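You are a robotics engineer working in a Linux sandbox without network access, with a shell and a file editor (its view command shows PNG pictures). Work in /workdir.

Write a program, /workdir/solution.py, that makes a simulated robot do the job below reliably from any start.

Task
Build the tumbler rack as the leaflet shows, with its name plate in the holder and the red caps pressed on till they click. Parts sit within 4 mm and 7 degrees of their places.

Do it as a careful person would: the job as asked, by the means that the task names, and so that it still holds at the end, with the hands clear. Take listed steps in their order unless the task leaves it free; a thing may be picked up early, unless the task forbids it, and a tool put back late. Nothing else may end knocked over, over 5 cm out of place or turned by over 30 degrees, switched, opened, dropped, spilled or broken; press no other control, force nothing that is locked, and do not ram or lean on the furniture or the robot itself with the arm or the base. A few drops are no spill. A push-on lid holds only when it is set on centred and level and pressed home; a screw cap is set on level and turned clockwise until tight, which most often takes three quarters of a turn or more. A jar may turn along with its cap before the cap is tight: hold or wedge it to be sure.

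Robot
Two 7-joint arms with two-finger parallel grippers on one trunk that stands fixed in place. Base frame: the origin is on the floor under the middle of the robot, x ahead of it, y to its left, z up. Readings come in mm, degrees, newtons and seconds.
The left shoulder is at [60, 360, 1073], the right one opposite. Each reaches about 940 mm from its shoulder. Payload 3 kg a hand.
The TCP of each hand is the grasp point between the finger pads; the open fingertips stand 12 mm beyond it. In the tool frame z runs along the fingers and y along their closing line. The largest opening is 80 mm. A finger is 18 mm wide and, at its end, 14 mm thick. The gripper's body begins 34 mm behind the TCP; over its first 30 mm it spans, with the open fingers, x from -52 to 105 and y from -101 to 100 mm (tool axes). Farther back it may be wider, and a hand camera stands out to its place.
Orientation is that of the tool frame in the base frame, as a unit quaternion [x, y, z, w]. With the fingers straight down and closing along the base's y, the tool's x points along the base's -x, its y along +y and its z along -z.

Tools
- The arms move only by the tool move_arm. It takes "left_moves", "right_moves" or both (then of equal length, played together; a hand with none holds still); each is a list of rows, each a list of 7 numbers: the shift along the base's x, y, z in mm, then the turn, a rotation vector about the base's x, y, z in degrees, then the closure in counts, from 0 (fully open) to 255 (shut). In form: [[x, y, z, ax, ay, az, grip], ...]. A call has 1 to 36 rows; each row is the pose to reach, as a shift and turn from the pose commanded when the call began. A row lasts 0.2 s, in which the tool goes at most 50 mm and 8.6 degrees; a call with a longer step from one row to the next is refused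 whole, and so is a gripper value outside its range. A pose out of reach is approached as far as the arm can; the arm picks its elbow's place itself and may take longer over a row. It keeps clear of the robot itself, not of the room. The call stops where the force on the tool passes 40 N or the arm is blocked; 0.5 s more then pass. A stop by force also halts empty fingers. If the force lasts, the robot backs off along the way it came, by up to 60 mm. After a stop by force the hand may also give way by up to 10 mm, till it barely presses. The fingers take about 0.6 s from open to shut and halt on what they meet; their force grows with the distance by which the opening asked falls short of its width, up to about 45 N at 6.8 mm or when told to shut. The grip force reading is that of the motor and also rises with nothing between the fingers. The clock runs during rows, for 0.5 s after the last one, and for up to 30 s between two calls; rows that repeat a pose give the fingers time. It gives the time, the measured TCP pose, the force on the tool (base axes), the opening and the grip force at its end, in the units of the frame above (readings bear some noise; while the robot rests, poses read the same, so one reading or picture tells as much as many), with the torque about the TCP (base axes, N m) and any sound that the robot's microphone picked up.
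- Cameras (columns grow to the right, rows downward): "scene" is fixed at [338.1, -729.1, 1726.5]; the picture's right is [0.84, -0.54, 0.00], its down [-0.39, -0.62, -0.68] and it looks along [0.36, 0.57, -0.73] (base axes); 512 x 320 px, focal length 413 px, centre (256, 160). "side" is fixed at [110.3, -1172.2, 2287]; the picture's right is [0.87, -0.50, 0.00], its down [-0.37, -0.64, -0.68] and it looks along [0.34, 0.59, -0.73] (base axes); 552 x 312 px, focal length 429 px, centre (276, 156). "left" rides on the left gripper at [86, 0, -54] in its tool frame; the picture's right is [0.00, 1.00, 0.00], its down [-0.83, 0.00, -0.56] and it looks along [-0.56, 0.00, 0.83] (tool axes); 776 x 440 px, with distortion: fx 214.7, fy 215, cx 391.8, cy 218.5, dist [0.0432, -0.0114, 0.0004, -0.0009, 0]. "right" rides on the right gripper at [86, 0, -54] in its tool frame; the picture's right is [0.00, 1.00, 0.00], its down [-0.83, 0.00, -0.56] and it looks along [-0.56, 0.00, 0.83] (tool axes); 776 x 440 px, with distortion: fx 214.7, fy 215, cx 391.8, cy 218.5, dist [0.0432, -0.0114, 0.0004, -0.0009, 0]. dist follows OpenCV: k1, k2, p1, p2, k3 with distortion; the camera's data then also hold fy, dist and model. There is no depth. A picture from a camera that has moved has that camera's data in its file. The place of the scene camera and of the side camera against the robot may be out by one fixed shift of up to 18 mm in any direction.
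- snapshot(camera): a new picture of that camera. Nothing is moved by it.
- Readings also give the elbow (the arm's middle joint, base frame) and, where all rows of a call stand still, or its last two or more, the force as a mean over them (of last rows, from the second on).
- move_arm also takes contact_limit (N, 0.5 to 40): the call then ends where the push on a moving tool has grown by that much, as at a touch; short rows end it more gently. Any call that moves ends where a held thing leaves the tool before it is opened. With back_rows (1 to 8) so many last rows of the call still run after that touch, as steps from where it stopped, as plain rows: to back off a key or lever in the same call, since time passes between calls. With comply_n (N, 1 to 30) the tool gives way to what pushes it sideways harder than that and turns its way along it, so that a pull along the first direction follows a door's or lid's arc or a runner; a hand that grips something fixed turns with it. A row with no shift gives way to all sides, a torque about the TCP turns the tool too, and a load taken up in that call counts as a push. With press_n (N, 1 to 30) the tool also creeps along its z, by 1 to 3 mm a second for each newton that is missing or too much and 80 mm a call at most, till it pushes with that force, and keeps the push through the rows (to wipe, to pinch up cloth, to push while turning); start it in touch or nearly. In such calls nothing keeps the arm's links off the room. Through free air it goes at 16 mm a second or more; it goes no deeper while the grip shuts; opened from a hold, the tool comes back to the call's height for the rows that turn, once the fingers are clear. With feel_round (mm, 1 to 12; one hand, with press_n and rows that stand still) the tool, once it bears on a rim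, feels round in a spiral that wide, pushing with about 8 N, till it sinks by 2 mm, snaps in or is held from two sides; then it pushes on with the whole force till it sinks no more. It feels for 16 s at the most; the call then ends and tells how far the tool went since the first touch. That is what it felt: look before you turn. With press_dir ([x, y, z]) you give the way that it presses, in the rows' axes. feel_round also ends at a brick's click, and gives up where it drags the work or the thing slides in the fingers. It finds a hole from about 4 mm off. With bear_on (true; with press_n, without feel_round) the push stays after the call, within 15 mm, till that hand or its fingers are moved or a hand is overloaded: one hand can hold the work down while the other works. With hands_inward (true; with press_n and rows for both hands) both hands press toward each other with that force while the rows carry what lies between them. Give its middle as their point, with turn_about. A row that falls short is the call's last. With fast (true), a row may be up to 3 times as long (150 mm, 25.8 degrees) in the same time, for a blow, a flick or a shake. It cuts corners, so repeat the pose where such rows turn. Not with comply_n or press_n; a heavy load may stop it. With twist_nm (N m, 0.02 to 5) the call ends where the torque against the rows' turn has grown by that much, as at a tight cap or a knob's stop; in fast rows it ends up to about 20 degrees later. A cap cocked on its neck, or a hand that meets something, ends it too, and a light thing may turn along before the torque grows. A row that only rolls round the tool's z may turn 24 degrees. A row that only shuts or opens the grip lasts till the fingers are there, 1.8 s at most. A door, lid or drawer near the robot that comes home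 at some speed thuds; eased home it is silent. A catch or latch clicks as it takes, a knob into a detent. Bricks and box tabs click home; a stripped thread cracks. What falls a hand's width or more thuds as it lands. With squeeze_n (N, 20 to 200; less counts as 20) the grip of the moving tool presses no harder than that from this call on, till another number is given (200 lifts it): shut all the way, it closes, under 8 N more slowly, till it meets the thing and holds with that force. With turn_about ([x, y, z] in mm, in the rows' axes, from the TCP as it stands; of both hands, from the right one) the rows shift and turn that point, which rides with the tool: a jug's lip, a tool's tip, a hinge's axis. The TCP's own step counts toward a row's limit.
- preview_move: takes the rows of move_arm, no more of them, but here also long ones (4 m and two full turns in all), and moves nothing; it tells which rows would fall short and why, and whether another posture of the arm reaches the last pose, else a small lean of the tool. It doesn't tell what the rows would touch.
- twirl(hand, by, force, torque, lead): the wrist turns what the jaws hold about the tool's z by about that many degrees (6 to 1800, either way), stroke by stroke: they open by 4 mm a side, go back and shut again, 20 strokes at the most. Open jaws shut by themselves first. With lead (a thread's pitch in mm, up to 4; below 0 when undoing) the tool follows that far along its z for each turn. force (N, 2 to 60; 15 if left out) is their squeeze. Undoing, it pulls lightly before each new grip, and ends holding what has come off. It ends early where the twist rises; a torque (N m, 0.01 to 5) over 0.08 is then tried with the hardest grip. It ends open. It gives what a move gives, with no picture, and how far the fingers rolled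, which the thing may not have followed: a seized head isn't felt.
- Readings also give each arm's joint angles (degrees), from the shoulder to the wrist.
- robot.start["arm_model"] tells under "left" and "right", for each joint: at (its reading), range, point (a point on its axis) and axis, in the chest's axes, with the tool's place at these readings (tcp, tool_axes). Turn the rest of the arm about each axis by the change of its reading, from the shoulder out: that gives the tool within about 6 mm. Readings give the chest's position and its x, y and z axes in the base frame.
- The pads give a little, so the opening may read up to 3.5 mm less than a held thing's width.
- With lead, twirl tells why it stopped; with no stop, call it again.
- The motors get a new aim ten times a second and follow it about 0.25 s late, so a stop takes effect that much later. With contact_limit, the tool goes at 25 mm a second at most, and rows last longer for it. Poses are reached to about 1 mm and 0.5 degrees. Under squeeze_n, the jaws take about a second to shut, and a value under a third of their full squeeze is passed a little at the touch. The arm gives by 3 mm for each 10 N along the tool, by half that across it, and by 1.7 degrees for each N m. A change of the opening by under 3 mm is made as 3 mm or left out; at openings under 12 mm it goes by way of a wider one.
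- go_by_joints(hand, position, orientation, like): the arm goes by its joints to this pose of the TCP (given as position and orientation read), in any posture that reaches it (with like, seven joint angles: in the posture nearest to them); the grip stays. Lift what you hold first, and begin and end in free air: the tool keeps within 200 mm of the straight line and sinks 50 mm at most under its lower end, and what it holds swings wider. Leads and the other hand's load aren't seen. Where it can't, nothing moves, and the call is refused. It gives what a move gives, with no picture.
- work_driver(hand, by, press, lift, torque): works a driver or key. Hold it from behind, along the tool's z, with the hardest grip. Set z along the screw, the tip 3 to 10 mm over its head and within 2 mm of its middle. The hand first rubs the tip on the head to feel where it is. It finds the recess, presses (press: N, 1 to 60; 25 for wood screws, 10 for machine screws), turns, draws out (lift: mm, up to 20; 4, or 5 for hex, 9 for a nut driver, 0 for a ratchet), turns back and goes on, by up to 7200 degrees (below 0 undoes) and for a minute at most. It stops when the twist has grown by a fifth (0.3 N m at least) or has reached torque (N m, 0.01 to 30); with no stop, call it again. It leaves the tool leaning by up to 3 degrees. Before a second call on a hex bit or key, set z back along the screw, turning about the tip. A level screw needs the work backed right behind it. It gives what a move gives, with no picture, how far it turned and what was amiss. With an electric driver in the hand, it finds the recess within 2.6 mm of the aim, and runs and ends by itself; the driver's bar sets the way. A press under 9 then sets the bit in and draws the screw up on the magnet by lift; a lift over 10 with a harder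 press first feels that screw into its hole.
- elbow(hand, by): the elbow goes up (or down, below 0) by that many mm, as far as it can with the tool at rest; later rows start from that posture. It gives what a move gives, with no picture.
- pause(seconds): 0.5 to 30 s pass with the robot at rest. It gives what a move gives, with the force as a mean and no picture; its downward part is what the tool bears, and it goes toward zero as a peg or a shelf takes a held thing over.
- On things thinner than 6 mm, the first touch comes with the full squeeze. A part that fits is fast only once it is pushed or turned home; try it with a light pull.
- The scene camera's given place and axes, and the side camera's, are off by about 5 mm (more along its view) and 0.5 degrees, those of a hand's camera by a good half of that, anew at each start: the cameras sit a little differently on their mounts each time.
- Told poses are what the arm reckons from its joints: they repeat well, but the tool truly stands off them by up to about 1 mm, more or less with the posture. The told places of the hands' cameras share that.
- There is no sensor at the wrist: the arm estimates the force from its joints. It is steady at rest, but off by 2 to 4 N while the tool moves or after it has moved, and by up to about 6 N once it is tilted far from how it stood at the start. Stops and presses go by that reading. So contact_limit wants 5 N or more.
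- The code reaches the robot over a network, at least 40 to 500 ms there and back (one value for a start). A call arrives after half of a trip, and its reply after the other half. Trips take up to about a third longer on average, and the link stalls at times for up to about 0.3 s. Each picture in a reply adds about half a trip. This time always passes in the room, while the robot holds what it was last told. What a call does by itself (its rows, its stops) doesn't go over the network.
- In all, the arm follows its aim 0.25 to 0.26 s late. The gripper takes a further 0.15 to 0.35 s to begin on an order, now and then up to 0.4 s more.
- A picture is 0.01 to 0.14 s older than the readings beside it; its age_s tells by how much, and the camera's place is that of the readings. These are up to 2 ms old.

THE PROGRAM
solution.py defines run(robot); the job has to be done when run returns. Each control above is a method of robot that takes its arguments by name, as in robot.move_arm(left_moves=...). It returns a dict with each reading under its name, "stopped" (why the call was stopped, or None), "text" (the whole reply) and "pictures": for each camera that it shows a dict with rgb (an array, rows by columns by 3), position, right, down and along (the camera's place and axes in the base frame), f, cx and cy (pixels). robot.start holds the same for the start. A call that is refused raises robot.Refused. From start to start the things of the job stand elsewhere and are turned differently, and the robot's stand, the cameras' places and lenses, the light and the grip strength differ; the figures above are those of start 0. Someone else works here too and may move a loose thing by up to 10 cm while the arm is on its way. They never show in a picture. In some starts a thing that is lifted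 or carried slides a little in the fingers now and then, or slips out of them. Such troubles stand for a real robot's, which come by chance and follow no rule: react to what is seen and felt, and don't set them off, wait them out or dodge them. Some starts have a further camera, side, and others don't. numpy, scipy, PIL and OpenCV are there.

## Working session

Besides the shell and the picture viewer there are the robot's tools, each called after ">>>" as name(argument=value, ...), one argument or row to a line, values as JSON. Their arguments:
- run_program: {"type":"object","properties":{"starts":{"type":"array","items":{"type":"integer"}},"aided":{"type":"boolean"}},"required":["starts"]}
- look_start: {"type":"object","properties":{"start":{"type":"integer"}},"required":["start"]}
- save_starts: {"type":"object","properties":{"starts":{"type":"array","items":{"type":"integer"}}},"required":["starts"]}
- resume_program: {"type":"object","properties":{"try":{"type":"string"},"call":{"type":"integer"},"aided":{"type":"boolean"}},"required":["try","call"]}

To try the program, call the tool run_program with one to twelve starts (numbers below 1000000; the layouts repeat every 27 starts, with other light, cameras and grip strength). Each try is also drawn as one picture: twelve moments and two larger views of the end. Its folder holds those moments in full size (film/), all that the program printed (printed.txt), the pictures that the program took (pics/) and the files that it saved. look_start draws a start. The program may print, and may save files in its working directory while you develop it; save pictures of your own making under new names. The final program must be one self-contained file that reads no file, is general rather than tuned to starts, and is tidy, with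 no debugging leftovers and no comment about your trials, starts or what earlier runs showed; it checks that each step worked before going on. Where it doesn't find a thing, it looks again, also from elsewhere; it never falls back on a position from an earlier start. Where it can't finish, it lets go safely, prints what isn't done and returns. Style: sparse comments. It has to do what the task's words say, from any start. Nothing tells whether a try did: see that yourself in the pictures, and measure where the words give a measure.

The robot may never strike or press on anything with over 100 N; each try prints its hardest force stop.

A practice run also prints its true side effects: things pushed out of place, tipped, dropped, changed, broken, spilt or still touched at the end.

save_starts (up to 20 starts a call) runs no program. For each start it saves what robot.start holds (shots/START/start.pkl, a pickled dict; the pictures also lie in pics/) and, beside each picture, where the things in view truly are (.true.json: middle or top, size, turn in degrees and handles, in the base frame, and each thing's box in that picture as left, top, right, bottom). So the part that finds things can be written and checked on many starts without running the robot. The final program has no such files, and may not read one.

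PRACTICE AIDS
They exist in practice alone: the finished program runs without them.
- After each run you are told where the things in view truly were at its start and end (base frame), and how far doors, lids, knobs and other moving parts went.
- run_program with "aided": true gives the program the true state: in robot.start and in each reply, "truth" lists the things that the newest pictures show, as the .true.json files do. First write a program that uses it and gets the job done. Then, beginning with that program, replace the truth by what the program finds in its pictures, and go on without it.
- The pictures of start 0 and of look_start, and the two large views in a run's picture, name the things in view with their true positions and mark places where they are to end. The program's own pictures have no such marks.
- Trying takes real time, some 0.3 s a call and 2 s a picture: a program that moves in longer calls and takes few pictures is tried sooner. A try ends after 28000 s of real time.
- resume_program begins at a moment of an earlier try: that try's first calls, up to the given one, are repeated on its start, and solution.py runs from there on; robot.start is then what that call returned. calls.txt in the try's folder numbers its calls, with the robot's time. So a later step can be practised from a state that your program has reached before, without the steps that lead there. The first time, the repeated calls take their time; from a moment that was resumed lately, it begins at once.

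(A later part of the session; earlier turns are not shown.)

```bash
cd /workdir && cat src/30_view.py src/40_find.py
```

```text
# ---------------------------------------------------------------- pictures

COLOURS = {"tan": (40, 22, 0.13, 0.62), "red": (2, 13, 0.3, 1), "green": (135, 35, 0.25, 1),
           "yellow": (47, 14, 0.5, 1), "blue": (220, 25, 0.3, 1)}  # hue, its spread, least and most saturation
MOUNT = shift(86, 0, -54) @ turn(Y * -34.16) @ turn(Z * 90)


def finger_boxes(gap):
    half = gap / 2
    return join(box(-w, w, s * half, s * (half + thick), z0, z1) for s in (-1, 1)
                for w, thick, z0, z1 in ((9, 12, 0, 12.3), (9, 14, -8, 0), (10, 17, -13, -8), (10.5, 26.5, -36, -13)))


@functools.cache
def hand_boxes(gap):
    return join([finger_boxes(gap), box(-18, 18, -102, 102, -52, -34), box(-26, 26, -104, 104, -126, -52),
                 box(-53, -26, -20, 20, -88, -46.5), box(26, 80, -10, 10, -98, -66),
                 placed(MOUNT, box(-22, 22, -13, 13, -25, -2)), box(-46, 46, -46, 46, -260, -100)])


class View:
    def __init__(self, picture, camera, screens=NO_BOXES):
        self.picture, self.camera, self.screens = picture, camera, screens
        self.rgb = cv2.GaussianBlur(np.asarray(picture["rgb"], np.float32), (0, 0), 0.6)

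    def hsv(self):
        high, low = self.rgb.max(-1), self.rgb.min(-1)
        grey = self.rgb[(high < 235) & (high > 70) & (high - low < 0.2 * high)]
        cast = np.median(grey / grey.mean(-1, keepdims=True), 0) if len(grey) else 1
        return cv2.cvtColor(np.float32(self.rgb / cast / 255), cv2.COLOR_RGB2HSV).transpose(2, 0, 1)

    def mask(self, colour):
        hue, saturation, value = self.hsv
        if colour == "ink":
            paper = cv2.morphologyEx(value, cv2.MORPH_CLOSE, np.ones((9, 9)))
            return (cv2.blur(value, (3, 3)) < 0.87 * paper) & (paper > 0.25) & (cv2.blur(saturation, (7, 7)) < 0.18)
        middle, spread, least, most = COLOURS[colour]
        return (abs(wrap(hue - middle)) < spread) & (saturation > least) & (saturation <= most) & (value > 0.06)

    def rays(self):
        """Unit rays in the camera's frame, one for each block of 2 x 2 pixels."""
        picture = self.picture
        lens = np.array([[picture["f"], 0, picture["cx"]], [0, picture["fy"], picture["cy"]], [0, 0, 1.0]])
        pixels = np.mgrid[1:self.rgb.shape[0]:2, 1:self.rgb.shape[1]:2][::-1].reshape(2, -1).T.astype(float)
        flat = cv2.undistortPoints(pixels[:, None].copy(), lens, np.array(picture["dist"]))[:, 0]
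        return unit(np.c_[flat, np.ones(len(flat))])

    def distances(self, boxes):
        """Per pixel, the distance to the nearest of the boxes."""
        rows, columns = self.rgb.shape[:2]
        free = free_sight(self.eye, self.rays @ self.camera[:3, :3].T, boxes).reshape(rows // 2, -1)
        return cv2.resize(free, (columns, rows), interpolation=cv2.INTER_NEAREST)

    @property
    def eye(self):
        return self.camera[:3, 3]

    def project(self, points):
        """Pixels of the points, and which of them lie in the picture."""
        local = (points - self.eye) @ self.camera[:3, :3]
        depth = np.maximum(local[..., 2], 1e-3)
        x, y = np.clip(local[..., 0] / depth, -3, 3), np.clip(local[..., 1] / depth, -3, 3)
        k1, k2, p1, p2, k3 = self.picture["dist"]
        r2 = x * x + y * y
        bulge = 1 + r2 * (k1 + r2 * (k2 + r2 * k3))
        u = self.picture["f"] * (x * bulge + 2 * p1 * x * y + p2 * (r2 + 2 * x * x))
        v = self.picture["fy"] * (y * bulge + p1 * (r2 + 2 * y * y) + 2 * p2 * x * y)
        u, v = u + self.picture["cx"] - 0.5, v + self.picture["cy"] - 0.5
        rows, columns = self.rgb.shape[:2]
        return np.stack([u, v], -1), (depth > 10) & (r2 < 3.6) & (u > 4) & (u < columns - 5) & (v > 4) & (v < rows - 5)

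    def sees(self, points, screens=NO_BOXES):
        pixels, clear = self.project(points)
        clear[clear] = ~hidden(points[clear], self.eye, join([self.screens, screens]))
        return pixels, clear


def sample(image, pixels):
    flat = pixels.reshape(-1, 2).astype(np.float32)
    padded = np.resize(flat, (-(-max(len(flat), 1) // 512), 512, 2))
    values = cv2.remap(image, padded, None, cv2.INTER_LINEAR, borderMode=cv2.BORDER_REPLICATE)
    return values.reshape(-1, *image.shape[2:])[:len(flat)].reshape(*pixels.shape[:-1], *image.shape[2:])


def visible_edges(view, shape, pose, screens):
    edges = placed_edges(pose, shape.edges)
    sight = unit(view.eye - edges[:, :3])
    first, second = (sight * edges[:, 6:9]).sum(1), (sight * edges[:, 9:12]).sum(1)
    index = np.nonzero((np.maximum(first, second) > 0.05) & view.project(edges[:, :3])[1]
                       & (np.abs((sight * edges[:, 3:6]).sum(1)) < 0.97))[0]
    lifted = edges[index, :3] + 0.5 * (edges[index, 6:9] + edges[index, 9:12])
    return index[~hidden(lifted, view.eye, join([view.screens, screens, placed(pose, shape.boxes)]))]


class Trace:
    """The picture's edges that lie near the edges of a shape."""

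    def __init__(self, view, shape, pose, index, reach):
        edges = placed_edges(pose, shape.edges[index])
        self.view, self.index, self.points = view, index, shape.edges[index, :3]
        self.pixels = view.project(edges[:, :3])[0]
        along = unit(view.project(edges[:, :3] + 0.2 * edges[:, 3:6])[0] - self.pixels)
        self.normals = np.c_[-along[:, 1], along[:, 0]]
        inward = view.project(edges[:, :3] - 0.2 * edges[:, 9:12])[0] - self.pixels
        self.normals *= np.where((inward * self.normals).sum(1) < 0, -1, 1)[:, None]
        offsets = np.arange(-2 * reach - 2, 2 * reach + 3) / 2
        profile = sample(view.rgb, self.pixels[:, None] + offsets[:, None] * self.normals[:, None])
        change = profile[:, 2:] - profile[:, :-2]
        slope = np.where(edges[:, 12:] != 0, edges[:, 12:] * change.mean(-1), norm(change) / 3 ** 0.5)
        before, here, after = slope[:, :-2], slope[:, 1:-1], slope[:, 2:]
        peak = (here > before) & (here >= after) & (here > 3) & (here > 0.25 * here.max(1, keepdims=True, initial=0))
        self.found = np.where(peak, offsets[2:-2] + 0.25 * (after - before) / np.maximum(2 * here - before - after, 1e-6), 1e3)
        self.strength = np.clip(here / 10, 0, 1)

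    def misses(self, pose):
        """Per sample: how far the nearest edge lies from it in pixels, and how plain that edge is."""
        now = ((self.view.project(apply(pose, self.points))[0] - self.pixels) * self.normals).sum(1)
        best = np.abs(self.found - now[:, None]).argmin(1)
        rows = np.arange(len(best))
        return self.found[rows, best] - now, self.strength[rows, best]

    def slopes(self, pose, pivot):
        points = apply(pose, self.points)
        pixels = self.view.project(points[:, None] + np.vstack([np.zeros(3), 0.1 * np.eye(3)]))[0]
        by_shift = ((pixels[:, 1:] - pixels[:, :1]) * self.normals[:, None]).sum(-1) / 0.1
        return np.hstack([by_shift, np.radians(np.cross(points - pivot, by_shift))])


class Fit:
    """Fits a shape's edges to pictures; slack is the doubt on the guess along and about the frame's axes."""

    def __init__(self, shape, guess, views, slack, screens=NO_BOXES, reaches=(5, 3, 2), frame=None, play=0.3):
        frame = shift(*guess[:3, 3]) if frame is None else frame
        axes = np.kron(np.eye(2), frame[:3, :3])
        prior = np.diag(1 / np.r_[slack, np.full(3 * len(views), play)] ** 2)
        state, pose, normal = np.zeros(len(prior)), guess, prior
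        for reach in reaches:
            traces = [Trace(v, shape, pose, visible_edges(v, shape, pose, screens), reach) for v in views]
            for width in (0.7 * reach, 0.5 * reach, 0.35 * reach, 0.25 * reach):
                normal, pull = prior.copy(), -prior @ state
                for k, trace in enumerate(traces):
                    own = np.r_[0:6, 6 + 3 * k:9 + 3 * k]
                    seen = moved(pose, state[own[6:]])
                    miss, strength = trace.misses(seen)
                    slopes = trace.slopes(seen, frame[:3, 3] + axes[:3, :3] @ state[:3])
                    slopes = np.hstack([slopes @ axes, slopes[:, :3]])
                    weight = strength / (1 + (miss / width) ** 2) ** 2 / max(width, 1.0) ** 2
                    normal[np.ix_(own, own)] += slopes.T @ (slopes * weight[:, None])
                    pull[own] += slopes.T @ (weight * miss)
                state += np.linalg.solve(normal, pull)
                pose = moved(frame, axes @ state[:6]) @ inv(frame) @ guess
        self.pose, self.traces, self.state = pose, traces, state
        self.doubt = np.sqrt(np.diag(np.linalg.inv(normal))[:6])
        hits = [trace.misses(moved(pose, state[6 + 3 * k:9 + 3 * k])) for k, trace in enumerate(traces)]
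        hits = [np.minimum(1, 2 * strength) * np.exp(-(miss / 0.9) ** 2) for miss, strength in hits]
        self.scores = [h.sum() / max(len(h), 12) for h in hits]
        self.count = sum(len(h) for h in hits)
        self.score = sum(h.sum() for h in hits) / max(self.count, 20)


# ---------------------------------------------------------------- finding things

def lattice(low, high, step):
    return np.stack(np.meshgrid(*[np.arange(a, b + 0.01, step) for a, b in zip(low, high)], indexing="ij"), -1)


def best_fit(fits):
    return max(fits, key=lambda fit: fit.score)


def polished(shape, fit_from, guesses, ways=range(6)):
    """The best fit from the guesses, jolted along and about the shape's axes while that betters it."""
    half = shape.high - shape.middle
    jolts = np.diag(np.r_[5, 5, 5, np.degrees(5 / np.maximum(np.roll(half, 1), np.roll(half, 2)))])[list(ways)]
    best = best_fit(map(fit_from, guesses))
    for _ in range(5):
        middle = best.pose @ shift(*shape.middle)
        new = best_fit(fit_from(middle @ moved(np.eye(4), jolt) @ shift(*-shape.middle)) for jolt in [*jolts, *-jolts])
        if new.score < best.score + 0.005:
            break
        best = new
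    return best


def match_pattern(views, measure, height, pattern, radius, yaws, across):
    """Poses on the table, best first, at which pattern(x, y) matches a measure of the pictures at a height."""
    points = lattice((440, across[0], TABLE + height), (1020, across[1], TABLE + height), 2.0)[:, :, 0]
    image = 0
    for view in views:
        pixels, clear = view.sees(points)
        image = image + measure(view, pixels) * clear
    local = lattice((-radius, -radius, 0), (radius, radius, 0), 2.0)[:, :, 0]
    found = []
    for yaw in yaws:
        x, y, _ = apply(turn(Z * -yaw), local).transpose(2, 0, 1)
        match = cv2.filter2D(np.float32(image), -1, np.float32(pattern(x, y)), borderType=cv2.BORDER_CONSTANT)
        peaks = np.argwhere(match == ndimage.maximum_filter(match, 7))
        for at in map(tuple, peaks[np.argsort(-match[tuple(peaks.T)])[:6]]):
            found.append((match[at], upright(*points[at][:2], TABLE, yaw)))
    return [pose for _, pose in sorted(found, key=lambda f: -f[0])]


def contrast(view, pixels):
    light = np.log(sample(view.rgb, pixels).mean(-1) + 15)
    return np.clip(light - cv2.GaussianBlur(light, (0, 0), 5), -0.25, 0.25)


def whiteness(view, pixels):
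    """From -1 for dark grey to 1 for the table's white; 0 for colours."""
    saturation, value = (sample(channel, pixels) for channel in view.hsv[1:])
    return np.clip(6 * (value / np.percentile(view.hsv[2], 92) - 0.72), -1, 1) * (saturation < 0.17)


def on_right_bars(fit_from, fit):
    """A fit to the floor's grid may be out by whole bars; steps on while that betters it."""
    for _ in range(4):
        other = best_fit(fit_from(fit.pose @ shift(*step)) for step in fourfold([(GRID, 0), (GRID, GRID)]))
        if other.score < fit.score + 0.02 or other.count < 200:
            break
        fit = other
    return fit


def find_floor(view, shape=FLOOR, yaw=0.0):
    """Seeks the floor's grid all over one picture; its turn is found within 45 degrees of yaw."""
    def bars(x, y):
        waves = np.maximum(np.cos(x * 2 * np.pi / GRID), np.cos(y * 2 * np.pi / GRID))
        return (waves - 0.4) * (np.maximum(abs(x), abs(y)) < 108)

    def fit_from(pose):
        return Fit(shape, pose, [view], (5, 5, 4, 0.5, 0.5, 2), reaches=(3, 2, 2))

    guesses = match_pattern([view], contrast, FLOOR_TOP, bars, 156, yaw + np.arange(-45, 45, 1.5), (-340, 340))[:6]
    return on_right_bars(fit_from, best_fit(map(fit_from, guesses)))


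def find_mat(views, across, screens):
    def dark_patch(x, y):
        out = np.maximum(abs(x) - MAT.high[0], abs(y) - MAT.high[1])
        return np.sign(out) * (abs(out) < 14)

    guess = match_pattern(views, whiteness, MAT_TOP, dark_patch, 220, np.arange(-16, 17), across)[0]
    return polished(MAT, lambda pose: Fit(MAT, pose, views, (4, 4, 0.1, 0.01, 0.01, 2), screens, (4, 2)),
                    [guess @ shift(y=y) for y in (-12, -6, 0, 6, 12)], (0, 1, 5))


def find_table_corner(views, across):
    """The table's front right corner."""
    def corner(x, y):
        within = np.minimum(x, y)
        return np.sign(within) * (abs(within) < 20)

    return match_pattern(views, whiteness, 0, corner, 250, [0], across)[0][:2, 3]


def grid_seen(view, floor):
    """The pixels of the floor's grid, and those at which its holes do show."""
    holes = np.zeros(view.rgb.shape[:2], np.float32)
    for x, y in itertools.product(np.arange(-4.5, 5) * GRID, repeat=2):
        pixels, within = view.project(apply(floor, [(*at, FLOOR_TOP) for at in square(GRID / 2 - 3, x, y)]))
        if within.all():
            cv2.fillConvexPoly(holes, np.int32(pixels.round()), 1)

    def near(image):
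        return cv2.GaussianBlur(image, (0, 0), 4)

    dark, light = near(holes) - holes, view.hsv[2] - near(view.hsv[2])
    grid = cv2.morphologyEx(holes, cv2.MORPH_CLOSE, np.ones((13, 13))) > 0
    return grid, grid & (near(dark * light) > 0.4 * np.sqrt(near(dark ** 2) * near(light ** 2)))


def evidence(view, colour, floor, same, screens):
    """Per pixel: whether it speaks for or against a further thing of that colour, and up to what distance."""
    mask = view.mask(colour)
    image = np.where(mask, view.distances(grown(same, 1)) > 2000, -1.5)
    image[(view.rgb.min(-1) > 250) & ndimage.binary_closing(mask, iterations=5) & ~mask] = 0
    if colour == FLOOR.colour:
        grid, bare = grid_seen(view, floor)
        image[(view.distances(placed(floor, grown(FLOOR.boxes, 1))) < 2000) & ~grid] = 0
        image[bare] = -1
    return np.dstack([cv2.GaussianBlur(np.float32(image), (0, 0), 1.2), view.distances(join([view.screens, screens])) + 6])


def likely_poses(shape, views, images, space, level):
    """Lists of poses (standing, lying, leaning) in which the shape lies within its colour in all the pictures."""
    def votes(points, least=-2):
        total = 0
        for view, image in zip(views, images):
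            pixels, within = view.project(points)
            vote, limit = np.moveaxis(sample(image, pixels), -1, 0)
            total = total + np.maximum(vote, least) * within * (norm(points - view.eye) < limit)
        return total

    def rate(poses):
        return votes(probes @ poses[:, :3, :3].transpose(0, 2, 1) + poses[:, None, :3, 3], -2 * (weights > 0)) @ weights

    def likeliest(points, count):
        return points[np.argsort(-votes(points))[:count]]

    def scattered(points, rolls):
        poses = np.tile(np.eye(4), (len(rolls), 1, 1))
        poses[:, :3, :3] = Rotation.from_euler("xz", np.c_[rolls, random.uniform(0, 360, len(rolls))], True).as_matrix()
        poses[:, :3, 3] = random.choice(likeliest(points, len(rolls) // 5), len(rolls))
        return poses

    def across(points):
        """A pose that lies along a flat patch of the points."""
        first = random.choice(points)
        near = points[norm(points - first) < 1.6 * radius] - first
        patch = near[abs(near @ unit(np.cross(*random.choice(near, 2)))) < 6]
        _, short, long = np.linalg.eigh(np.cov(patch.T, bias=True))[1].T
        return np.vstack([np.c_[long, np.cross(short, long), short, first + patch.mean(0)], [0, 0, 0, 1]])

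    def refined(pose, stiffness):
        up = pose[2, :3]
        for size in np.geomspace(max(4, radius / 10), 0.7, 14):
            tries = np.tile(pose, (120, 1, 1))
            spins = Rotation.from_rotvec(random.normal(0, size, (119, 3)) / arms)
            tries[1:, :3, :3] = pose[:3, :3] @ spins.as_matrix()
            tries[1:, :3, 3] += random.normal(0, size, (119, 3))
            rates = rate(tries) - stiffness * norm(tries[:, 2, :3] - up)
            pose = tries[rates.argmax()]
        return rates.max(), pose @ shift(*-centre)

    random = np.random.default_rng(0)
    centre, radius = (shape.skin.min(0) + shape.skin.max(0)) / 2, norm(shape.size) / 2
    probes, arms = np.vstack([shape.skin, shape.halo]) - centre, np.sqrt(radius ** 2 - shape.size ** 2 / 4)
    weights = np.array([sign / len(points) for sign, points in ((1, shape.skin), (-1, shape.halo)) for _ in points])
    feet = space[space[:, 2] == TABLE]
    feet[:, 2] = level(feet)
    count = 20000 if shape in PANELS else 8000
    leaning = scattered(space, random.uniform(0, 360, count))
    if shape in PANELS:
        clouds = [likeliest(space, size) for size in (300, 800, 2000)]
        leaning = np.concatenate([leaning, [across(cloud) for cloud in clouds * 400]])
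    for poses, stiffness in ((scattered(feet + Z * centre[2], np.zeros(count)), 0.5),
                             (scattered(feet + Z * (centre[1] + shape.high[1]), np.full(count, 90)), 0.5), (leaning, 0)):
        poses, found = poses[np.argsort(-rate(poses))], []
        while len(poses) and len(found) < (4 if stiffness else 8):
            found.append(refined(poses[0], stiffness))
            poses = poses[norm(poses[:, :3, 3] - poses[0, :3, 3]) > 28]
        yield [pose for rating, pose in sorted(found, key=lambda f: -f[0]) if rating > 0.2]


def upmost_axis(pose):
    axes = np.vstack([pose[:3, :3].T, -pose[:3, :3].T])
    return axes[axes[:, 2].argmax()]


def rested(shape, pose, level):
    """The nearest pose in which the shape rests flat on what is under it."""
    up = upmost_axis(pose)
    flat = moved(pose @ shift(*shape.middle), np.r_[0, 0, 0, unit(np.cross(up, Z)) * np.degrees(np.arccos(min(up[2], 1)))])
    height = level(flat[:3, 3])
    flat = flat @ shift(*-shape.middle)
    return shift(z=height - apply(flat, corners(shape.boxes))[:, 2].min()) @ flat


def either_end(shape, pose):
    ends = [pose] if shape in (CAP, PLATE) else [pose, pose @ shape.swung(X * 180, Z * (58 if shape is POST else 39))]
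    return [end for end in ends if shape is not POST or tilt_of(end) < 165]


def variants(shape, pose, level):
    """Poses that the colour alone does not tell from this one."""
    if shape is CAP:
        level_pose = shift(*apply(pose, CAP.middle) - CAP.middle)
        return [pose] + [level_pose @ CAP.swung([*lean, 0]) for lean in [(0, 0), *circle(20, 6)]]
    if shape is PLATE:
        return [pose @ PLATE.swung(X * roll, PLATE.skin.mean(0)) for roll in range(0, 360, 12)]
    ends = either_end(shape, pose)
    if shape is POST:
        return [p @ turn(Z * yaw) for end in ends for p in (end, rested(shape, end, level)) for yaw in range(0, 80, 22)]
    return [end @ shift(x) for end in ends for x in (-14, -7, 0, 7, 14)]


def right_way_up(pose, views):
    """A cap's rims look the same either way up; the hole in its underside tells."""
    if tilt_of(pose) > 90:
        pose = pose @ CAP.swung(X * 180, Z * 6)
    points = [(x, y, 12) for x, y in [*circle(3, 8), *circle(10, 8)]]
    hole = 0.0
    for view in views:
        pixels, clear = view.sees(apply(pose, points))
        light = sample(view.hsv[2], pixels)
        facing = max(0, unit(view.eye - pose[:3, 3]) @ pose[:3, 2]) ** 2 * clear.all()
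        hole += facing * np.sign(0.85 * np.sort(light[8:])[1] - light[:8].min())
    return pose @ CAP.swung(X * 180, Z * 6) if hole > 0 else pose


def fit_loose(shape, guesses, views, screens, level):
    """Fits a loose part, as resting flat unless a leaning pose suits the pictures clearly better."""
    def fit_from(pose, slack=(3, 3, 3, 8, 8, 8)):
        return Fit(shape, pose, views, slack, screens, (4, 2), shift(*apply(pose, shape.middle)))

    flat = polished(shape, lambda pose: fit_from(rested(shape, pose, level), (4, 4, 1, 0.5, 0.5, 8)), guesses)
    leaning = polished(shape, fit_from, [*guesses, flat.pose]) if flat.score < 0.8 else flat
    return leaning if leaning.score > flat.score + 0.1 else flat


def clamped(shape, held, gap):
    """The nearest pose in the tool's frame that pads at this gap allow."""
    if abs(held[1, 2]) > 0.7:
        return held @ shift(z=inv(held)[2, 3] - shape.middle[2]) if abs(held[1, 2]) > 0.99 else held
    pinch = apply(inv(held), (0, 0, 0))
    across = held[1, :3].copy()
    across[2] = 0
    widths = (shape.high - shape.low)[:2]
    flat = np.argmax(abs(across))
    if shape is not CAP and abs(gap - widths[flat]) < 1.5:
        across[1 - flat] = 0
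    across = unit(across)
    spin = Rotation.align_vectors([Y], [held[:3, :3] @ across])[0].as_rotvec(degrees=True)
    return shift(y=pinch @ across) @ turn(spin) @ held


def fit_held(shape, held, tool, gap, views, screens, play=0.3):
    """Fits a part in the fingers, where it may have slid or swung."""
    def fit_from(pose):
        return Fit(shape, tool @ clamped(shape, inv(tool) @ pose, gap), views, (2, 0.7, 4, twist, 6, twist), screens,
                   frame=plumb, play=play)

    plumb = tool @ turn(Y * np.degrees(np.arctan2(tool[2, 0], tool[2, 2])))
    twist = 4 if shape is POST and gap > 29.5 or abs(held[1, 2]) > 0.7 else 0.8
    guesses = [raised(tool @ turn(Y * swing) @ held, -sag) for sag in range(0, 30, 7) for swing in (0, -12, 12)]
    still = fit_from(tool @ held)
    slid = polished(shape, fit_from, guesses, (0, 1, 2, 4) if shape in PANELS else range(6 if shape.period else 5))
    LOG('  still', still.score, 'slid', slid.score)  # DEV
    return still if (slid.score - still.score) * slid.count < 3 else slid


def coloured(shape, pose, views, screens):
    """The share of the shape's visible skin that shows its colour."""
    if shape.colour not in COLOURS:
        return 0.5
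    seen = [(view, *view.sees(apply(pose, shape.skin), screens)) for view in views]
    shown = np.concatenate([sample(np.float32(view.mask(shape.colour)), pixels)[clear] for view, pixels, clear in seen])
    return shown.sum() / max(len(shown), 1)


def is_there(shape, fit, views, screens):
    return fit.score > 0.38 and fit.score + coloured(shape, fit.pose, views, screens) > 1.1


def calibrate(sightings):
    """The cameras' mounts, the floor's pose and the misfit, from (hand, tool pose, floor as its camera saw it)."""
    def unpack(x):
        return {hand: moved(MOUNT, x[6 * k:6 * k + 6]) for k, hand in enumerate(HANDS)}, upright(*x[12:])

    def misses(x):
        mounts, floor = unpack(x)
        steps = [step_between(floor, tool @ mounts[hand] @ seen) / [0.8, 0.8, 0.8, 0.15, 0.15, 0.15]
                 for hand, tool, seen in sightings]
        return np.r_[np.ravel(steps), x[:12] / np.tile([3, 3, 3, 0.4, 0.4, 0.4], 2), (x[14] - TABLE) / 0.5]

    first = sightings[0][1] @ MOUNT @ sightings[0][2]
    result = least_squares(misses, np.r_[np.zeros(12), first[:3, 3], yaw_of(first)], loss="soft_l1", f_scale=2)
    LOG('calib', result.x, abs(result.fun[:6 * len(sightings)]).max())  # DEV
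    return *unpack(result.x), abs(result.fun[:6 * len(sightings)]).max()
```

```bash
cd /workdir && cat src/50_arms.py src/60_scene.py
```

```text
# ---------------------------------------------------------------- arms

SHOULDER = {hand: np.array([60.0, 360.0 * side, 1073.0]) for hand, side in SIDE.items()}
FULL_STRETCH = 719.3
OPEN = 80.0
GIVE = 0.66  # mm for each newton of a press


def wrist_of(hand, tool):
    axis = tool[:3, 2]
    behind = tool[:3, 3] - 207 * axis
    toward = SHOULDER[hand] - behind
    return behind + 88 * unit(toward - axis * (toward @ axis))


def spare_reach(hand, tool):
    return FULL_STRETCH - norm(wrist_of(hand, tool) - SHOULDER[hand])


def elbow_of(hand, wrist):
    span = SHOULDER[hand] - wrist
    return wrist + 0.55 * span + Z * np.sqrt(max(0.0, 393 ** 2 - (0.55 * norm(span)) ** 2))


def wrist_angles(hand, tool):
    """Estimates of the forearm's twist and of the tool's roll, each from the middle of its range."""
    forearm = unit(tool[:3, 3] - 207 * tool[:3, 2] + 90 * Z - elbow_of(hand, wrist_of(hand, tool)))
    toward, under = -forearm @ tool[:3, :3], unit(forearm * forearm[2] - Z)
    twist = np.arccos(np.clip(tool[:3, 2] @ under / max(norm(toward[:2]), 1e-6), -1, 1))
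    return np.degrees(twist), wrap(SIDE[hand] * np.degrees(np.arctan2(toward[1], toward[0])) + 45)


def arm_boxes(hand, tool):
    """Rough boxes round the wrist and the forearm."""
    wrist, behind = wrist_of(hand, tool), tool[:3, 3] - 207 * tool[:3, 2]
    boxes = []
    for a, b, half in ((behind, wrist, 46), (wrist, elbow_of(hand, wrist), 50)):
        along = unit(b - a)
        across = unit(np.cross(along, Z + 1e-3))
        boxes.append([(a + b) / 2, along, across, np.cross(along, across), [norm(b - a) / 2 + 35, half + 20, half]])
    return np.array(boxes)


def lean_and_heading(hand, tool):
    """Splits a tool's turn; the heading is counted the way round that the wrist can go."""
    lean = unit(np.cross(-Z, tool[:3, 2])) * np.degrees(np.arccos(np.clip(-tool[2, 2], -1, 1)))
    out = tool[:3, 3] - SHOULDER[hand]
    easy = np.degrees(np.arctan2(out[1], out[0])) - 45 * SIDE[hand]
    about = easy + SIDE[hand] * wrist_angles(hand, tool)[1]
    return np.r_[lean, about + wrap(yaw_of(turn(-lean) @ tool) + 180 - about)]


def way(hand, poses, stride=45.0, twist=8.0):
    """Evenly spaced poses along the legs between the given ones, without the first."""
    steps = []
    for a, b in zip(poses, poses[1:]):
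        start, end = (np.r_[pose[:3, 3], lean_and_heading(hand, pose)] for pose in (a, b))
        change = end - start
        count = int(max(norm(change[:3]) / stride, (norm(change[3:6]) + abs(change[6])) / twist)) + 1
        for k in range(1, count + 1):
            at = start + change * k / count
            steps.append(shift(*at[:3]) @ turn(at[3:6]) @ tool_at((0, 0, 0), at[6]))
    return steps


def halting(hand, poses, stride=45.0):
    """Like way, with a halt at each pose so that no corner is cut."""
    legs = [way(hand, leg, stride) for leg in zip(poses, poses[1:]) if not close_to(*leg, 0.5, 0.5)]
    return [pose for leg in legs for pose in leg + leg[-1:]]


class Arms:
    def __init__(self, robot):
        self.robot, self.reading = robot, robot.start
        self.aim = {hand: self.tool(hand) for hand in HANDS}
        self.opening = {hand: OPEN for hand in HANDS}
        self.clicked = False
        self.sunk = dict.fromkeys(HANDS, 0.0)  # how far a press has left the robot's aim below the tool

    def tool(self, hand):
        pose = shift(*self.reading[hand + "_position"])
        pose[:3, :3] = Rotation.from_quat(self.reading[hand + "_orientation"]).as_matrix()
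        return pose

    def gap(self, hand):
        return self.reading[hand + "_finger_gap"]

    def force(self, hand):
        return np.array(self.reading[hand + "_force"])

    def boxes(self, hand):
        return join([placed(self.tool(hand), hand_boxes(self.gap(hand))), arm_boxes(hand, self.tool(hand))])

    def rows(self, hand, poses):
        counts = int(round(255 * (1 - self.opening[hand] / OPEN)))
        rows, spin = [], np.zeros(3)
        for pose in poses:
            step = step_between(self.aim[hand], pose)
            spin = min(step[3:], step[3:] - 360 * unit(step[3:]), key=lambda same, last=spin: norm(same - last))
            rows.append([*map(float, step[:3]), *map(float, spin), counts])
        return rows

    def call(self, control, **arguments):
        try:
            self.reading = getattr(self.robot, control)(**arguments)
        except self.robot.Refused as refusal:
            raise Setback(f"a move was refused ({refusal})") from refusal
        self.clicked |= bool(re.search("heard:.*(snap|click)", self.reading["text"]))

    def play(self, poses, **options):
        """Runs the poses given for each hand; returns why it stopped early, or None."""
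        length = max(len(p) for p in poses.values())
        poses = {hand: p + p[-1:] * (length - len(p)) for hand, p in poses.items()}
        size = 36 if all(close_to(self.aim[hand], pose, np.inf, 160) for hand, p in poses.items() for pose in p) else 20
        for first in range(0, length, size):
            batch = {hand: p[first:first + size] for hand, p in poses.items()}
            self.call("move_arm", **{hand + "_moves": self.rows(hand, p) for hand, p in batch.items()}, **options)
            stopped = self.reading["stopped"]
            LOG.move(self, batch, options)  # DEV
            for hand, p in batch.items():
                lag = step_between(p[-1], self.tool(hand))
                lost = stopped or norm(lag[:3]) > 2.5 or norm(lag[3:]) > 1.2
                self.aim[hand] = moved(p[-1], lag * (1.0 if lost else 0.3))
                self.sunk[hand] += GIVE * options.get("press_n", 0)
            if stopped:
                return stopped
        return None

    def move(self, hand, *poses, stride=45.0, **options):
        return self.play({hand: way(hand, [self.aim[hand], *poses], stride)}, **options)

    def move_exactly(self, hand, *poses, **options):
        """Moves on from where the tool is read to be, which takes out its standing lag."""
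        self.aim[hand] = self.tool(hand)
        return self.move(hand, *poses, **options)

    def withdraw(self, hand, step):
        sunk, self.sunk[hand] = self.sunk[hand], 0.0
        return self.move_exactly(hand, moved(self.tool(hand), step + sunk * Z), stride=45 if sunk else 20)

    def move_both(self, poses):
        return self.play({hand: way(hand, [self.aim[hand], *p]) for hand, p in poses.items()})

    def nudge(self, hand, step, **options):
        return self.move(hand, moved(self.aim[hand], np.asarray(step, float)), **options)

    def grip(self, hand, opening):
        self.opening[hand] = float(np.clip(opening, 0, OPEN))
        self.play({hand: [self.aim[hand]]})

    def unwind(self, hand):
        """Brings a twisted arm back to its easy posture; the tool ends where it is."""
        if abs(np.array(self.reading[hand + "_joint angles"])[[2, 4]]).max() > 55:
            with contextlib.suppress(Setback):
                self.call("go_by_joints", hand=hand, position=self.reading[hand + "_position"],
                          orientation=self.reading[hand + "_orientation"], like=[0, -5, 0, 135, 0, 50, 0])
            self.aim[hand] = self.tool(hand)
            LOG('  unwound', hand, self.reading[hand + "_joint angles"])  # DEV

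    def can_follow(self, hand, poses):
        steps = way(hand, [self.aim[hand], *poses], 250, 40)
        try:
            text = self.robot.preview_move(**{hand + "_moves": self.rows(hand, steps)})["text"]
        except self.robot.Refused as refusal:
            LOG('  refused', refusal)  # DEV
            return False
        if "short" in text: LOG('  preview', len(steps), text[:600])  # DEV
        return "short" not in text


# ---------------------------------------------------------------- what is where

class Part:
    def __init__(self, shape, pose):
        self.shape, self.pose = shape, pose

    @property
    def boxes(self):
        return placed(self.pose, self.shape.boxes)

    @property
    def middle(self):
        return apply(self.pose, self.shape.middle)


class Seat(Part):
    """A part's place in the floor's frame; depth is the way from its first touch to home."""

    def __init__(self, shape, depth, x, y, z, yaw=0.0):
        super().__init__(shape, upright(x, y, z, yaw))
        self.depth, self.filled, self.tries = depth, False, 0

    def misfit(self, pose):
        return norm(apply(pose, self.shape.middle) - self.middle) + np.radians(tilt_of(pose)) * self.shape.high[0] / 2

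    def holds(self, pose):
        """Whether a part so posed is at least partly in this seat."""
        off = pose[:3, 3] - self.pose[:3, 3]
        return norm(off[:2]) < 8 and -4 < off[2] < self.depth and tilt_of(pose) < 20


def rack_seats():
    foot = FLOOR_TOP - TENON
    return ([Seat(PLATE, TENON, -142, 0, foot, 90)]
            + [Seat(POST, TENON, x, y, foot) for x, y in square(POST_PITCH)]
            + [Seat(WALL, 80, x, y, FLOOR_TOP, 90 * bool(x)) for x, y in fourfold([(POST_PITCH, 0)])]
            + [Seat(LOWER, 79, x, 0, FLOOR_TOP, 90) for x in (-NOTCH, NOTCH)]
            + [Seat(UPPER, 79, 0, y, FLOOR_TOP) for y in (-NOTCH, NOTCH)]
            + [Seat(CAP, PEG_TOP - POST_TOP, x, y, foot + POST_TOP) for x, y in square(POST_PITCH)])


# What stands on the mats, in a mat's frame, and the furniture, from the table's front right corner.
PANEL_SLOTS = [shift(0, 31 * (k - 3.5), MAT_TOP) for k in range(8)]
PLATE_SLOT = upright(-90, 0, MAT_TOP, 90)
COMBS = join(box(x - 9, x + 9, -117, 117, 0, 28) for x in (-74, 74))
NESTS = join([box(77, 103, y - 13, y + 13, 0, 26.5) for y in (-93, -31, 31, 93)] + [box(-98, -82, -26, 26, 0, 22)])
TABLE_TOP = box(0, 800, 0, 1250, -60, 0)
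LAUNDRY = box(290, 590, -330, -25, 0, 150)
FURNITURE = join([box(275, 600, -200, 23, 0, 86), box(330, 560, -200, -60, 0, 180), box(30, 520, 1010, 1250, 0, 50),
                  placed(shift(x=412) @ turn(Y * 30), box(0, 10, 280, 800, 0, 330))])


class Scene:
    def __init__(self, arms):
        self.arms = arms
        self.mounts = dict.fromkeys(HANDS, MOUNT)
        self.seats, self.loose, self.mats = rack_seats(), [], {}
        self.floor = self.corner = None
        self.panel_lost = False  # it might be standing on top of the rack

    @property
    def ground(self):
        return join([placed(self.corner, TABLE_TOP)] + [placed(mat, MAT.boxes) for mat in self.mats.values()])

    @property
    def fixtures(self):
        return join(map(placed, (self.mats["left"], self.mats["right"], self.corner), (COMBS, NESTS, FURNITURE)))

    def look(self, hand):
        picture = self.arms.robot.snapshot(camera=hand)["pictures"][hand]
        tool = self.arms.tool(hand)
        fingers = placed(tool, grown(hand_boxes(self.arms.gap(hand) + 4)[:10], 2))
        view = View(picture, tool @ self.mounts[hand], join([fingers, self.arms.boxes(OTHER[hand])]))
        view.hand, view.tool = hand, tool
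        LOG.view(view, self)  # DEV
        return view

    def level(self, points):
        def over(pose, shape):
            return (abs(apply(inv(pose), points)[..., :2]) < shape.high[:2]).all(-1)

        return TABLE + np.maximum(FLOOR_TOP * over(self.floor, FLOOR), sum(MAT_TOP * over(m, MAT) for m in self.mats.values()))

    def rack(self):
        """The floor with the parts that sit on it."""
        parts = [seat for seat in self.seats if seat.filled]
        return Shape("rack", "tan", [FLOOR.edges, HOLDER.edges] + [placed_edges(p.pose, p.shape.edges) for p in parts],
                     [FLOOR.boxes] + [p.boxes for p in parts])

    def rack_boxes(self):
        return placed(self.floor, join([FLOOR.boxes] + [seat.boxes for seat in self.seats if seat.filled]))

    def work_place(self):
        """Where the floor is best built on: squared up, as near as it is borne, and between the mats."""
        pose = upright(0, 0, self.floor[2, 3], 90 * round(yaw_of(self.floor) / 90))
        outline = apply(pose, corners(FLOOR.boxes))
        right = apply(self.mats["right"], corners(MAT.boxes))[:, 1].max() - outline[:, 1].min() + 14
        left = apply(self.mats["left"], corners(MAT.boxes))[:, 1].min() - outline[:, 1].max() - 14
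        x = self.corner[0, 3] + 12 - min(apply(pose, seat.middle)[0] for seat in self.seats)
        return shift(x, np.clip(0, right, left) if right < left else (right + left) / 2) @ pose

    def parts(self, without=None):
        seated = [Part(s.shape, self.floor @ s.pose) for s in self.seats if s.filled and s is not without]
        return [Part(FLOOR, self.floor)] + seated + [part for part in self.loose if part is not without]

    def screens(self, without=None):
        return join([self.fixtures] + [part.boxes for part in self.parts(without)])

    def obstacles(self):
        if self.corner is None:
            return NO_BOXES
        return join([self.ground, self.screens()] + [placed(self.floor, box(-150, 150, -150, 150, 0, 195))] * self.panel_lost)

    def open_seats(self, shape):
        return [seat for seat in self.seats if seat.shape is shape and not seat.filled]

    def at_hand(self, shape):
        return [part for part in self.loose if part.shape is shape]

    def missing(self, shape):
        return len(self.open_seats(shape)) - len(self.at_hand(shape))

    def map_table(self, views):
        """Finds the floor, the mats and the table's corner, and sets the cameras right by the floor."""
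        fits = [(view, find_floor(view)) for view in views]
        fits = [(view, fit.pose) for view, fit in fits if fit.score > 0.68 and fit.count > 300]
        if any(sum(view.hand == hand for view, _ in fits) < 2 for hand in HANDS):
            raise Setback("the rack floor is not found")
        fits = [(view, pose @ turn(Z * 90 * round(wrap(yaw_of(fits[0][1]) - yaw_of(pose)) / 90))) for view, pose in fits]
        sides = [turn(Z * yaw) for yaw in (0, 90, 180, 270)]
        scores = [sum(Fit(HOLDER, pose @ side, [view], (0.5, 0.5, 0.5, 0.1, 0.1, 0.1), reaches=(2,)).score ** 2
                      for view, pose in fits) for side in sides]
        LOG('holder', np.array(scores))  # DEV
        side = sides[int(np.argmax(scores))]
        self.mounts, self.floor, misfit = calibrate([(v.hand, v.tool, inv(v.camera) @ pose @ side) for v, pose in fits])
        if misfit > 6 or max(scores) < 1.3 * sorted(scores)[-2]:
            raise Setback("the pictures of the rack floor do not agree")
        for view in views:
            view.camera = view.tool @ self.mounts[view.hand]
        for hand, side in SIDE.items():
            fit = find_mat(views, sorted((0, 640 * side)), placed(self.floor, FLOOR.boxes))
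            LOG('mat', fit.pose, fit.score)  # DEV
            if fit.score < 0.3:
                raise Setback(f"the {hand} mat is not found")
            self.mats[hand] = fit.pose
        self.corner = shift(*find_table_corner(views, self.mats["right"][1, 3] - [400, 140]), TABLE)

    def follow_mats(self, views):
        """Notes where a mat now lies if it has been pushed."""
        screens = join(part.boxes for part in self.parts())
        for hand, mat in self.mats.items():
            known = Fit(MAT, mat, views, (1, 1, 0.1, 0.01, 0.01, 0.3), screens, (2,))
            found = find_mat(views, mat[1, 3] + [-260, 260], screens)
            LOG('  mat', hand, known.score, known.count, found.score, step_between(mat, found.pose))  # DEV
            if min(known.count, found.count) > 150 and found.score > known.score + 0.1 and close_to(found.pose, mat, 120, 20):
                self.mats[hand] = found.pose

    def has_room(self, shape, pose, slack):
        """Whether the shape could be there; on the rack, panels of different kinds may interlock."""
        parts = [part for part in self.parts()
                 if part in self.loose or part.shape is shape or not (shape in PANELS and part.shape in PANELS)]
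        return clearance(placed(pose, shape.boxes), join([self.ground] + [part.boxes for part in parts])) > -slack

    def accept(self, shape, fit, views, least=0.5):
        """Notes a fitted part as loose or as sitting in a seat, if the fit is to be believed."""
        part = Part(shape, right_way_up(fit.pose, views) if shape is CAP else fit.pose)
        seats = [seat for seat in self.open_seats(shape) if seat.holds(inv(self.floor) @ part.pose)]
        good = (fit.score > least and fit.count > 30 and is_there(shape, fit, views, self.screens())
                and bool(seats or self.has_room(shape, fit.pose, 4)))
        LOG('  found' if good else '  not', shape.name, part.pose, fit.score, fit.count, coloured(shape, fit.pose, views, self.screens()), len(seats))  # DEV
        if good and seats and shape is not CAP and seats[0].misfit(inv(self.floor) @ part.pose) < 3:
            seats[0].filled = True
        elif good:
            self.loose.append(part)
        return good

    def find_in_stands(self, views):
        views = {hand: sorted(views, key=lambda view: norm(view.eye - mat[:3, 3]))[:3] for hand, mat in self.mats.items()}
        slots = [self.mats["left"] @ slot for slot in PANEL_SLOTS]
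        for slot in slots:
            others = join(placed(other, WALL.boxes) for other in slots if other is not slot)
            shape = max(PANELS, key=lambda s: coloured(s, slot, views["left"], others))
            if self.missing(shape) > 0 and self.has_room(shape, slot, 1):
                fit = polished(shape, lambda pose: Fit(shape, pose, views["left"], (4, 3, 1, 1, 0.5, 2), others, (3, 2)),
                               [slot], (0, 1))
                self.accept(shape, fit, views["left"], 0.38)
        if self.missing(PLATE) > 0:
            guesses = [self.mats["right"] @ PLATE_SLOT @ shift(y=y) for y in (-3, 0, 3)]
            self.accept(PLATE, fit_loose(PLATE, guesses, views["right"], self.screens(), self.level), views["right"])

    def find_scattered(self, shape, views, around, radius):
        space = apply(self.corner, lattice((0, 0, 0), (470, 1120, 170 if shape in PANELS else 130), 5.0).reshape(-1, 3))
        space = space[norm(space[:, :2] - around[:2]) < radius]
        space = space[~inside(space, grown(placed(self.corner, FURNITURE), [8, 8, 50]))]
        while self.missing(shape) > 0:
            alike = {PLATE: self.fixtures, CAP: placed(self.corner, LAUNDRY)}.get(shape, NO_BOXES)
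            same = join([alike] + [part.boxes for part in self.parts() if part.shape is shape])
            screens = self.screens()
            images = [evidence(view, shape.colour, self.floor, same, screens) for view in views]
            poses = [pose for group in likely_poses(shape, views, images, space, self.level)
                     for pose in [p for p in group if self.has_room(shape, p, 10 + shape.size[2] / 2)
                                  and coloured(shape, p, views, screens) > 0.4][:2]]
            fits = [best_fit(Fit(shape, guess, views, (4, 4, 4, 4, 4, 8), screens, (4, 2))
                             for guess in variants(shape, pose, self.level)) for pose in poses]
            fits = sorted((fit for fit in fits if fit.count > 30 and self.has_room(shape, fit.pose, 8)), key=lambda fit: -fit.score)
            finals = (best_fit(fit_loose(shape, [end], views, screens, self.level) for end in either_end(shape, fit.pose))
                      for fit in fits[:3])
            if not any(self.accept(shape, fit, views) for fit in finals):
                return

    def forget_absent(self, views):
        for part in list(self.loose):
            screens = self.screens(part)
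            seen = sum(view.sees(apply(part.pose, part.shape.skin), screens)[1].mean() for view in views)
            if seen > 0.5 and coloured(part.shape, part.pose, views, screens) < 0.25:
                LOG('  forget', part.shape.name, part.pose)  # DEV
                self.loose.remove(part)

    def register(self, view, point, screens=NO_BOXES):
        """The floor's pose as this picture has it, most exact near the point."""
        rack = self.rack()
        screens = join([screens] + [part.boxes for part in self.loose])

        def fit_from(pose):
            return Fit(rack, pose, [view], (3, 3, 1.5, 0.2, 0.2, 1), screens, frame=shift(*point))

        fit = fit_from(self.floor)
        if fit.count < 25:
            LOG('  register blind')  # DEV
            return self.floor
        if len(self.open_seats(WALL)) > 2:
            fit = on_right_bars(fit_from, fit)
        enough = 0.62
        if fit.score < enough:
            enough = np.clip(1.55 * np.median([fit_from(shift(*off) @ self.floor).score for off in circle(14, 5)]), 0.42, enough)
            fit = best_fit([fit] + [fit_from(shift(*off) @ self.floor) for off in circle(2, 4)])
        if fit.score < enough:
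            found = find_floor(view, rack, yaw_of(self.floor)).pose
            fit = polished(rack, fit_from, [fit.pose, upright(*found[:2, 3], TABLE, yaw_of(found))], (0, 1, 5))
            enough = max(enough, 0.52)
        LOG('  register', view.hand, fit.score, enough, fit.count, step_between(self.floor, fit.pose))  # DEV
        if fit.score < enough:
            raise Setback("the rack is not seen")
        at = apply(inv(fit.pose), point)
        self.floor = upright(*point[:2], TABLE, yaw_of(fit.pose)) @ shift(*-at[:2])
        return fit.pose

    def align(self, view, point, screens=NO_BOXES):
        """Sets a picture's camera right by the rack."""
        seen = self.register(view, point, screens)
        view.camera = self.floor @ inv(seen) @ view.camera
        return view

    def confirm(self, view, part):
        """Measures a loose part anew, or forgets it if it is no longer there."""
        screens = self.screens(part)
        lean = 0.7 if norm(step_between(part.pose, rested(part.shape, part.pose, self.level))) < 4 else 2

        def fit_from(pose):
            return Fit(part.shape, pose, [view], (2.5, 2.5, 1, lean, lean, 4), screens, frame=shift(*part.middle))

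        fit = best_fit(fit_from(shift(*off) @ part.pose) for off in [(0, 0), *circle(3, 4)])
        LOG('  confirm', part.shape.name, fit.score, fit.count, coloured(part.shape, fit.pose, [view], screens), step_between(part.pose, fit.pose))  # DEV
        if not is_there(part.shape, fit, [view], screens):
            self.loose.remove(part)
            raise Setback(f"the {part.shape.name} is no longer where it was")
        part.pose = fit.pose

    def inspect(self, views, seat):
        """The part as it sits at a seat, and by how much it is out of place; None if there is none."""
        def fit_from(pose, slack=(1, 1, 3, 2, 2, 2)):
            return Fit(shape, pose, views, slack, screens, (4, 2), pose)

        shape, screens, home = seat.shape, self.screens(seat), self.floor @ seat.pose
        seated = best_fit(fit_from(home @ shift(y=y), (1, 1, 0.5, 1, 0.4, 1)) for y in (0, -1, 1))
        fit = polished(shape, fit_from, [raised(home, z) for z in np.arange(0, seat.depth + 5, 5)], (2, 3, 4))
        LOG('  seated', seated.score, 'free', fit.score, step_between(home, fit.pose))  # DEV
        fit = seated if seated.score > fit.score - 0.12 else fit
        off = step_between(home @ shift(*shape.middle), fit.pose @ shift(*shape.middle))  # DEV
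        LOG('  inspect', shape.name, fit.score, fit.count, coloured(shape, fit.pose, views, screens), off)  # DEV
        if is_there(shape, fit, views, screens):
            return Part(shape, fit.pose), seat.misfit(inv(self.floor) @ fit.pose)
        return None, np.inf
```

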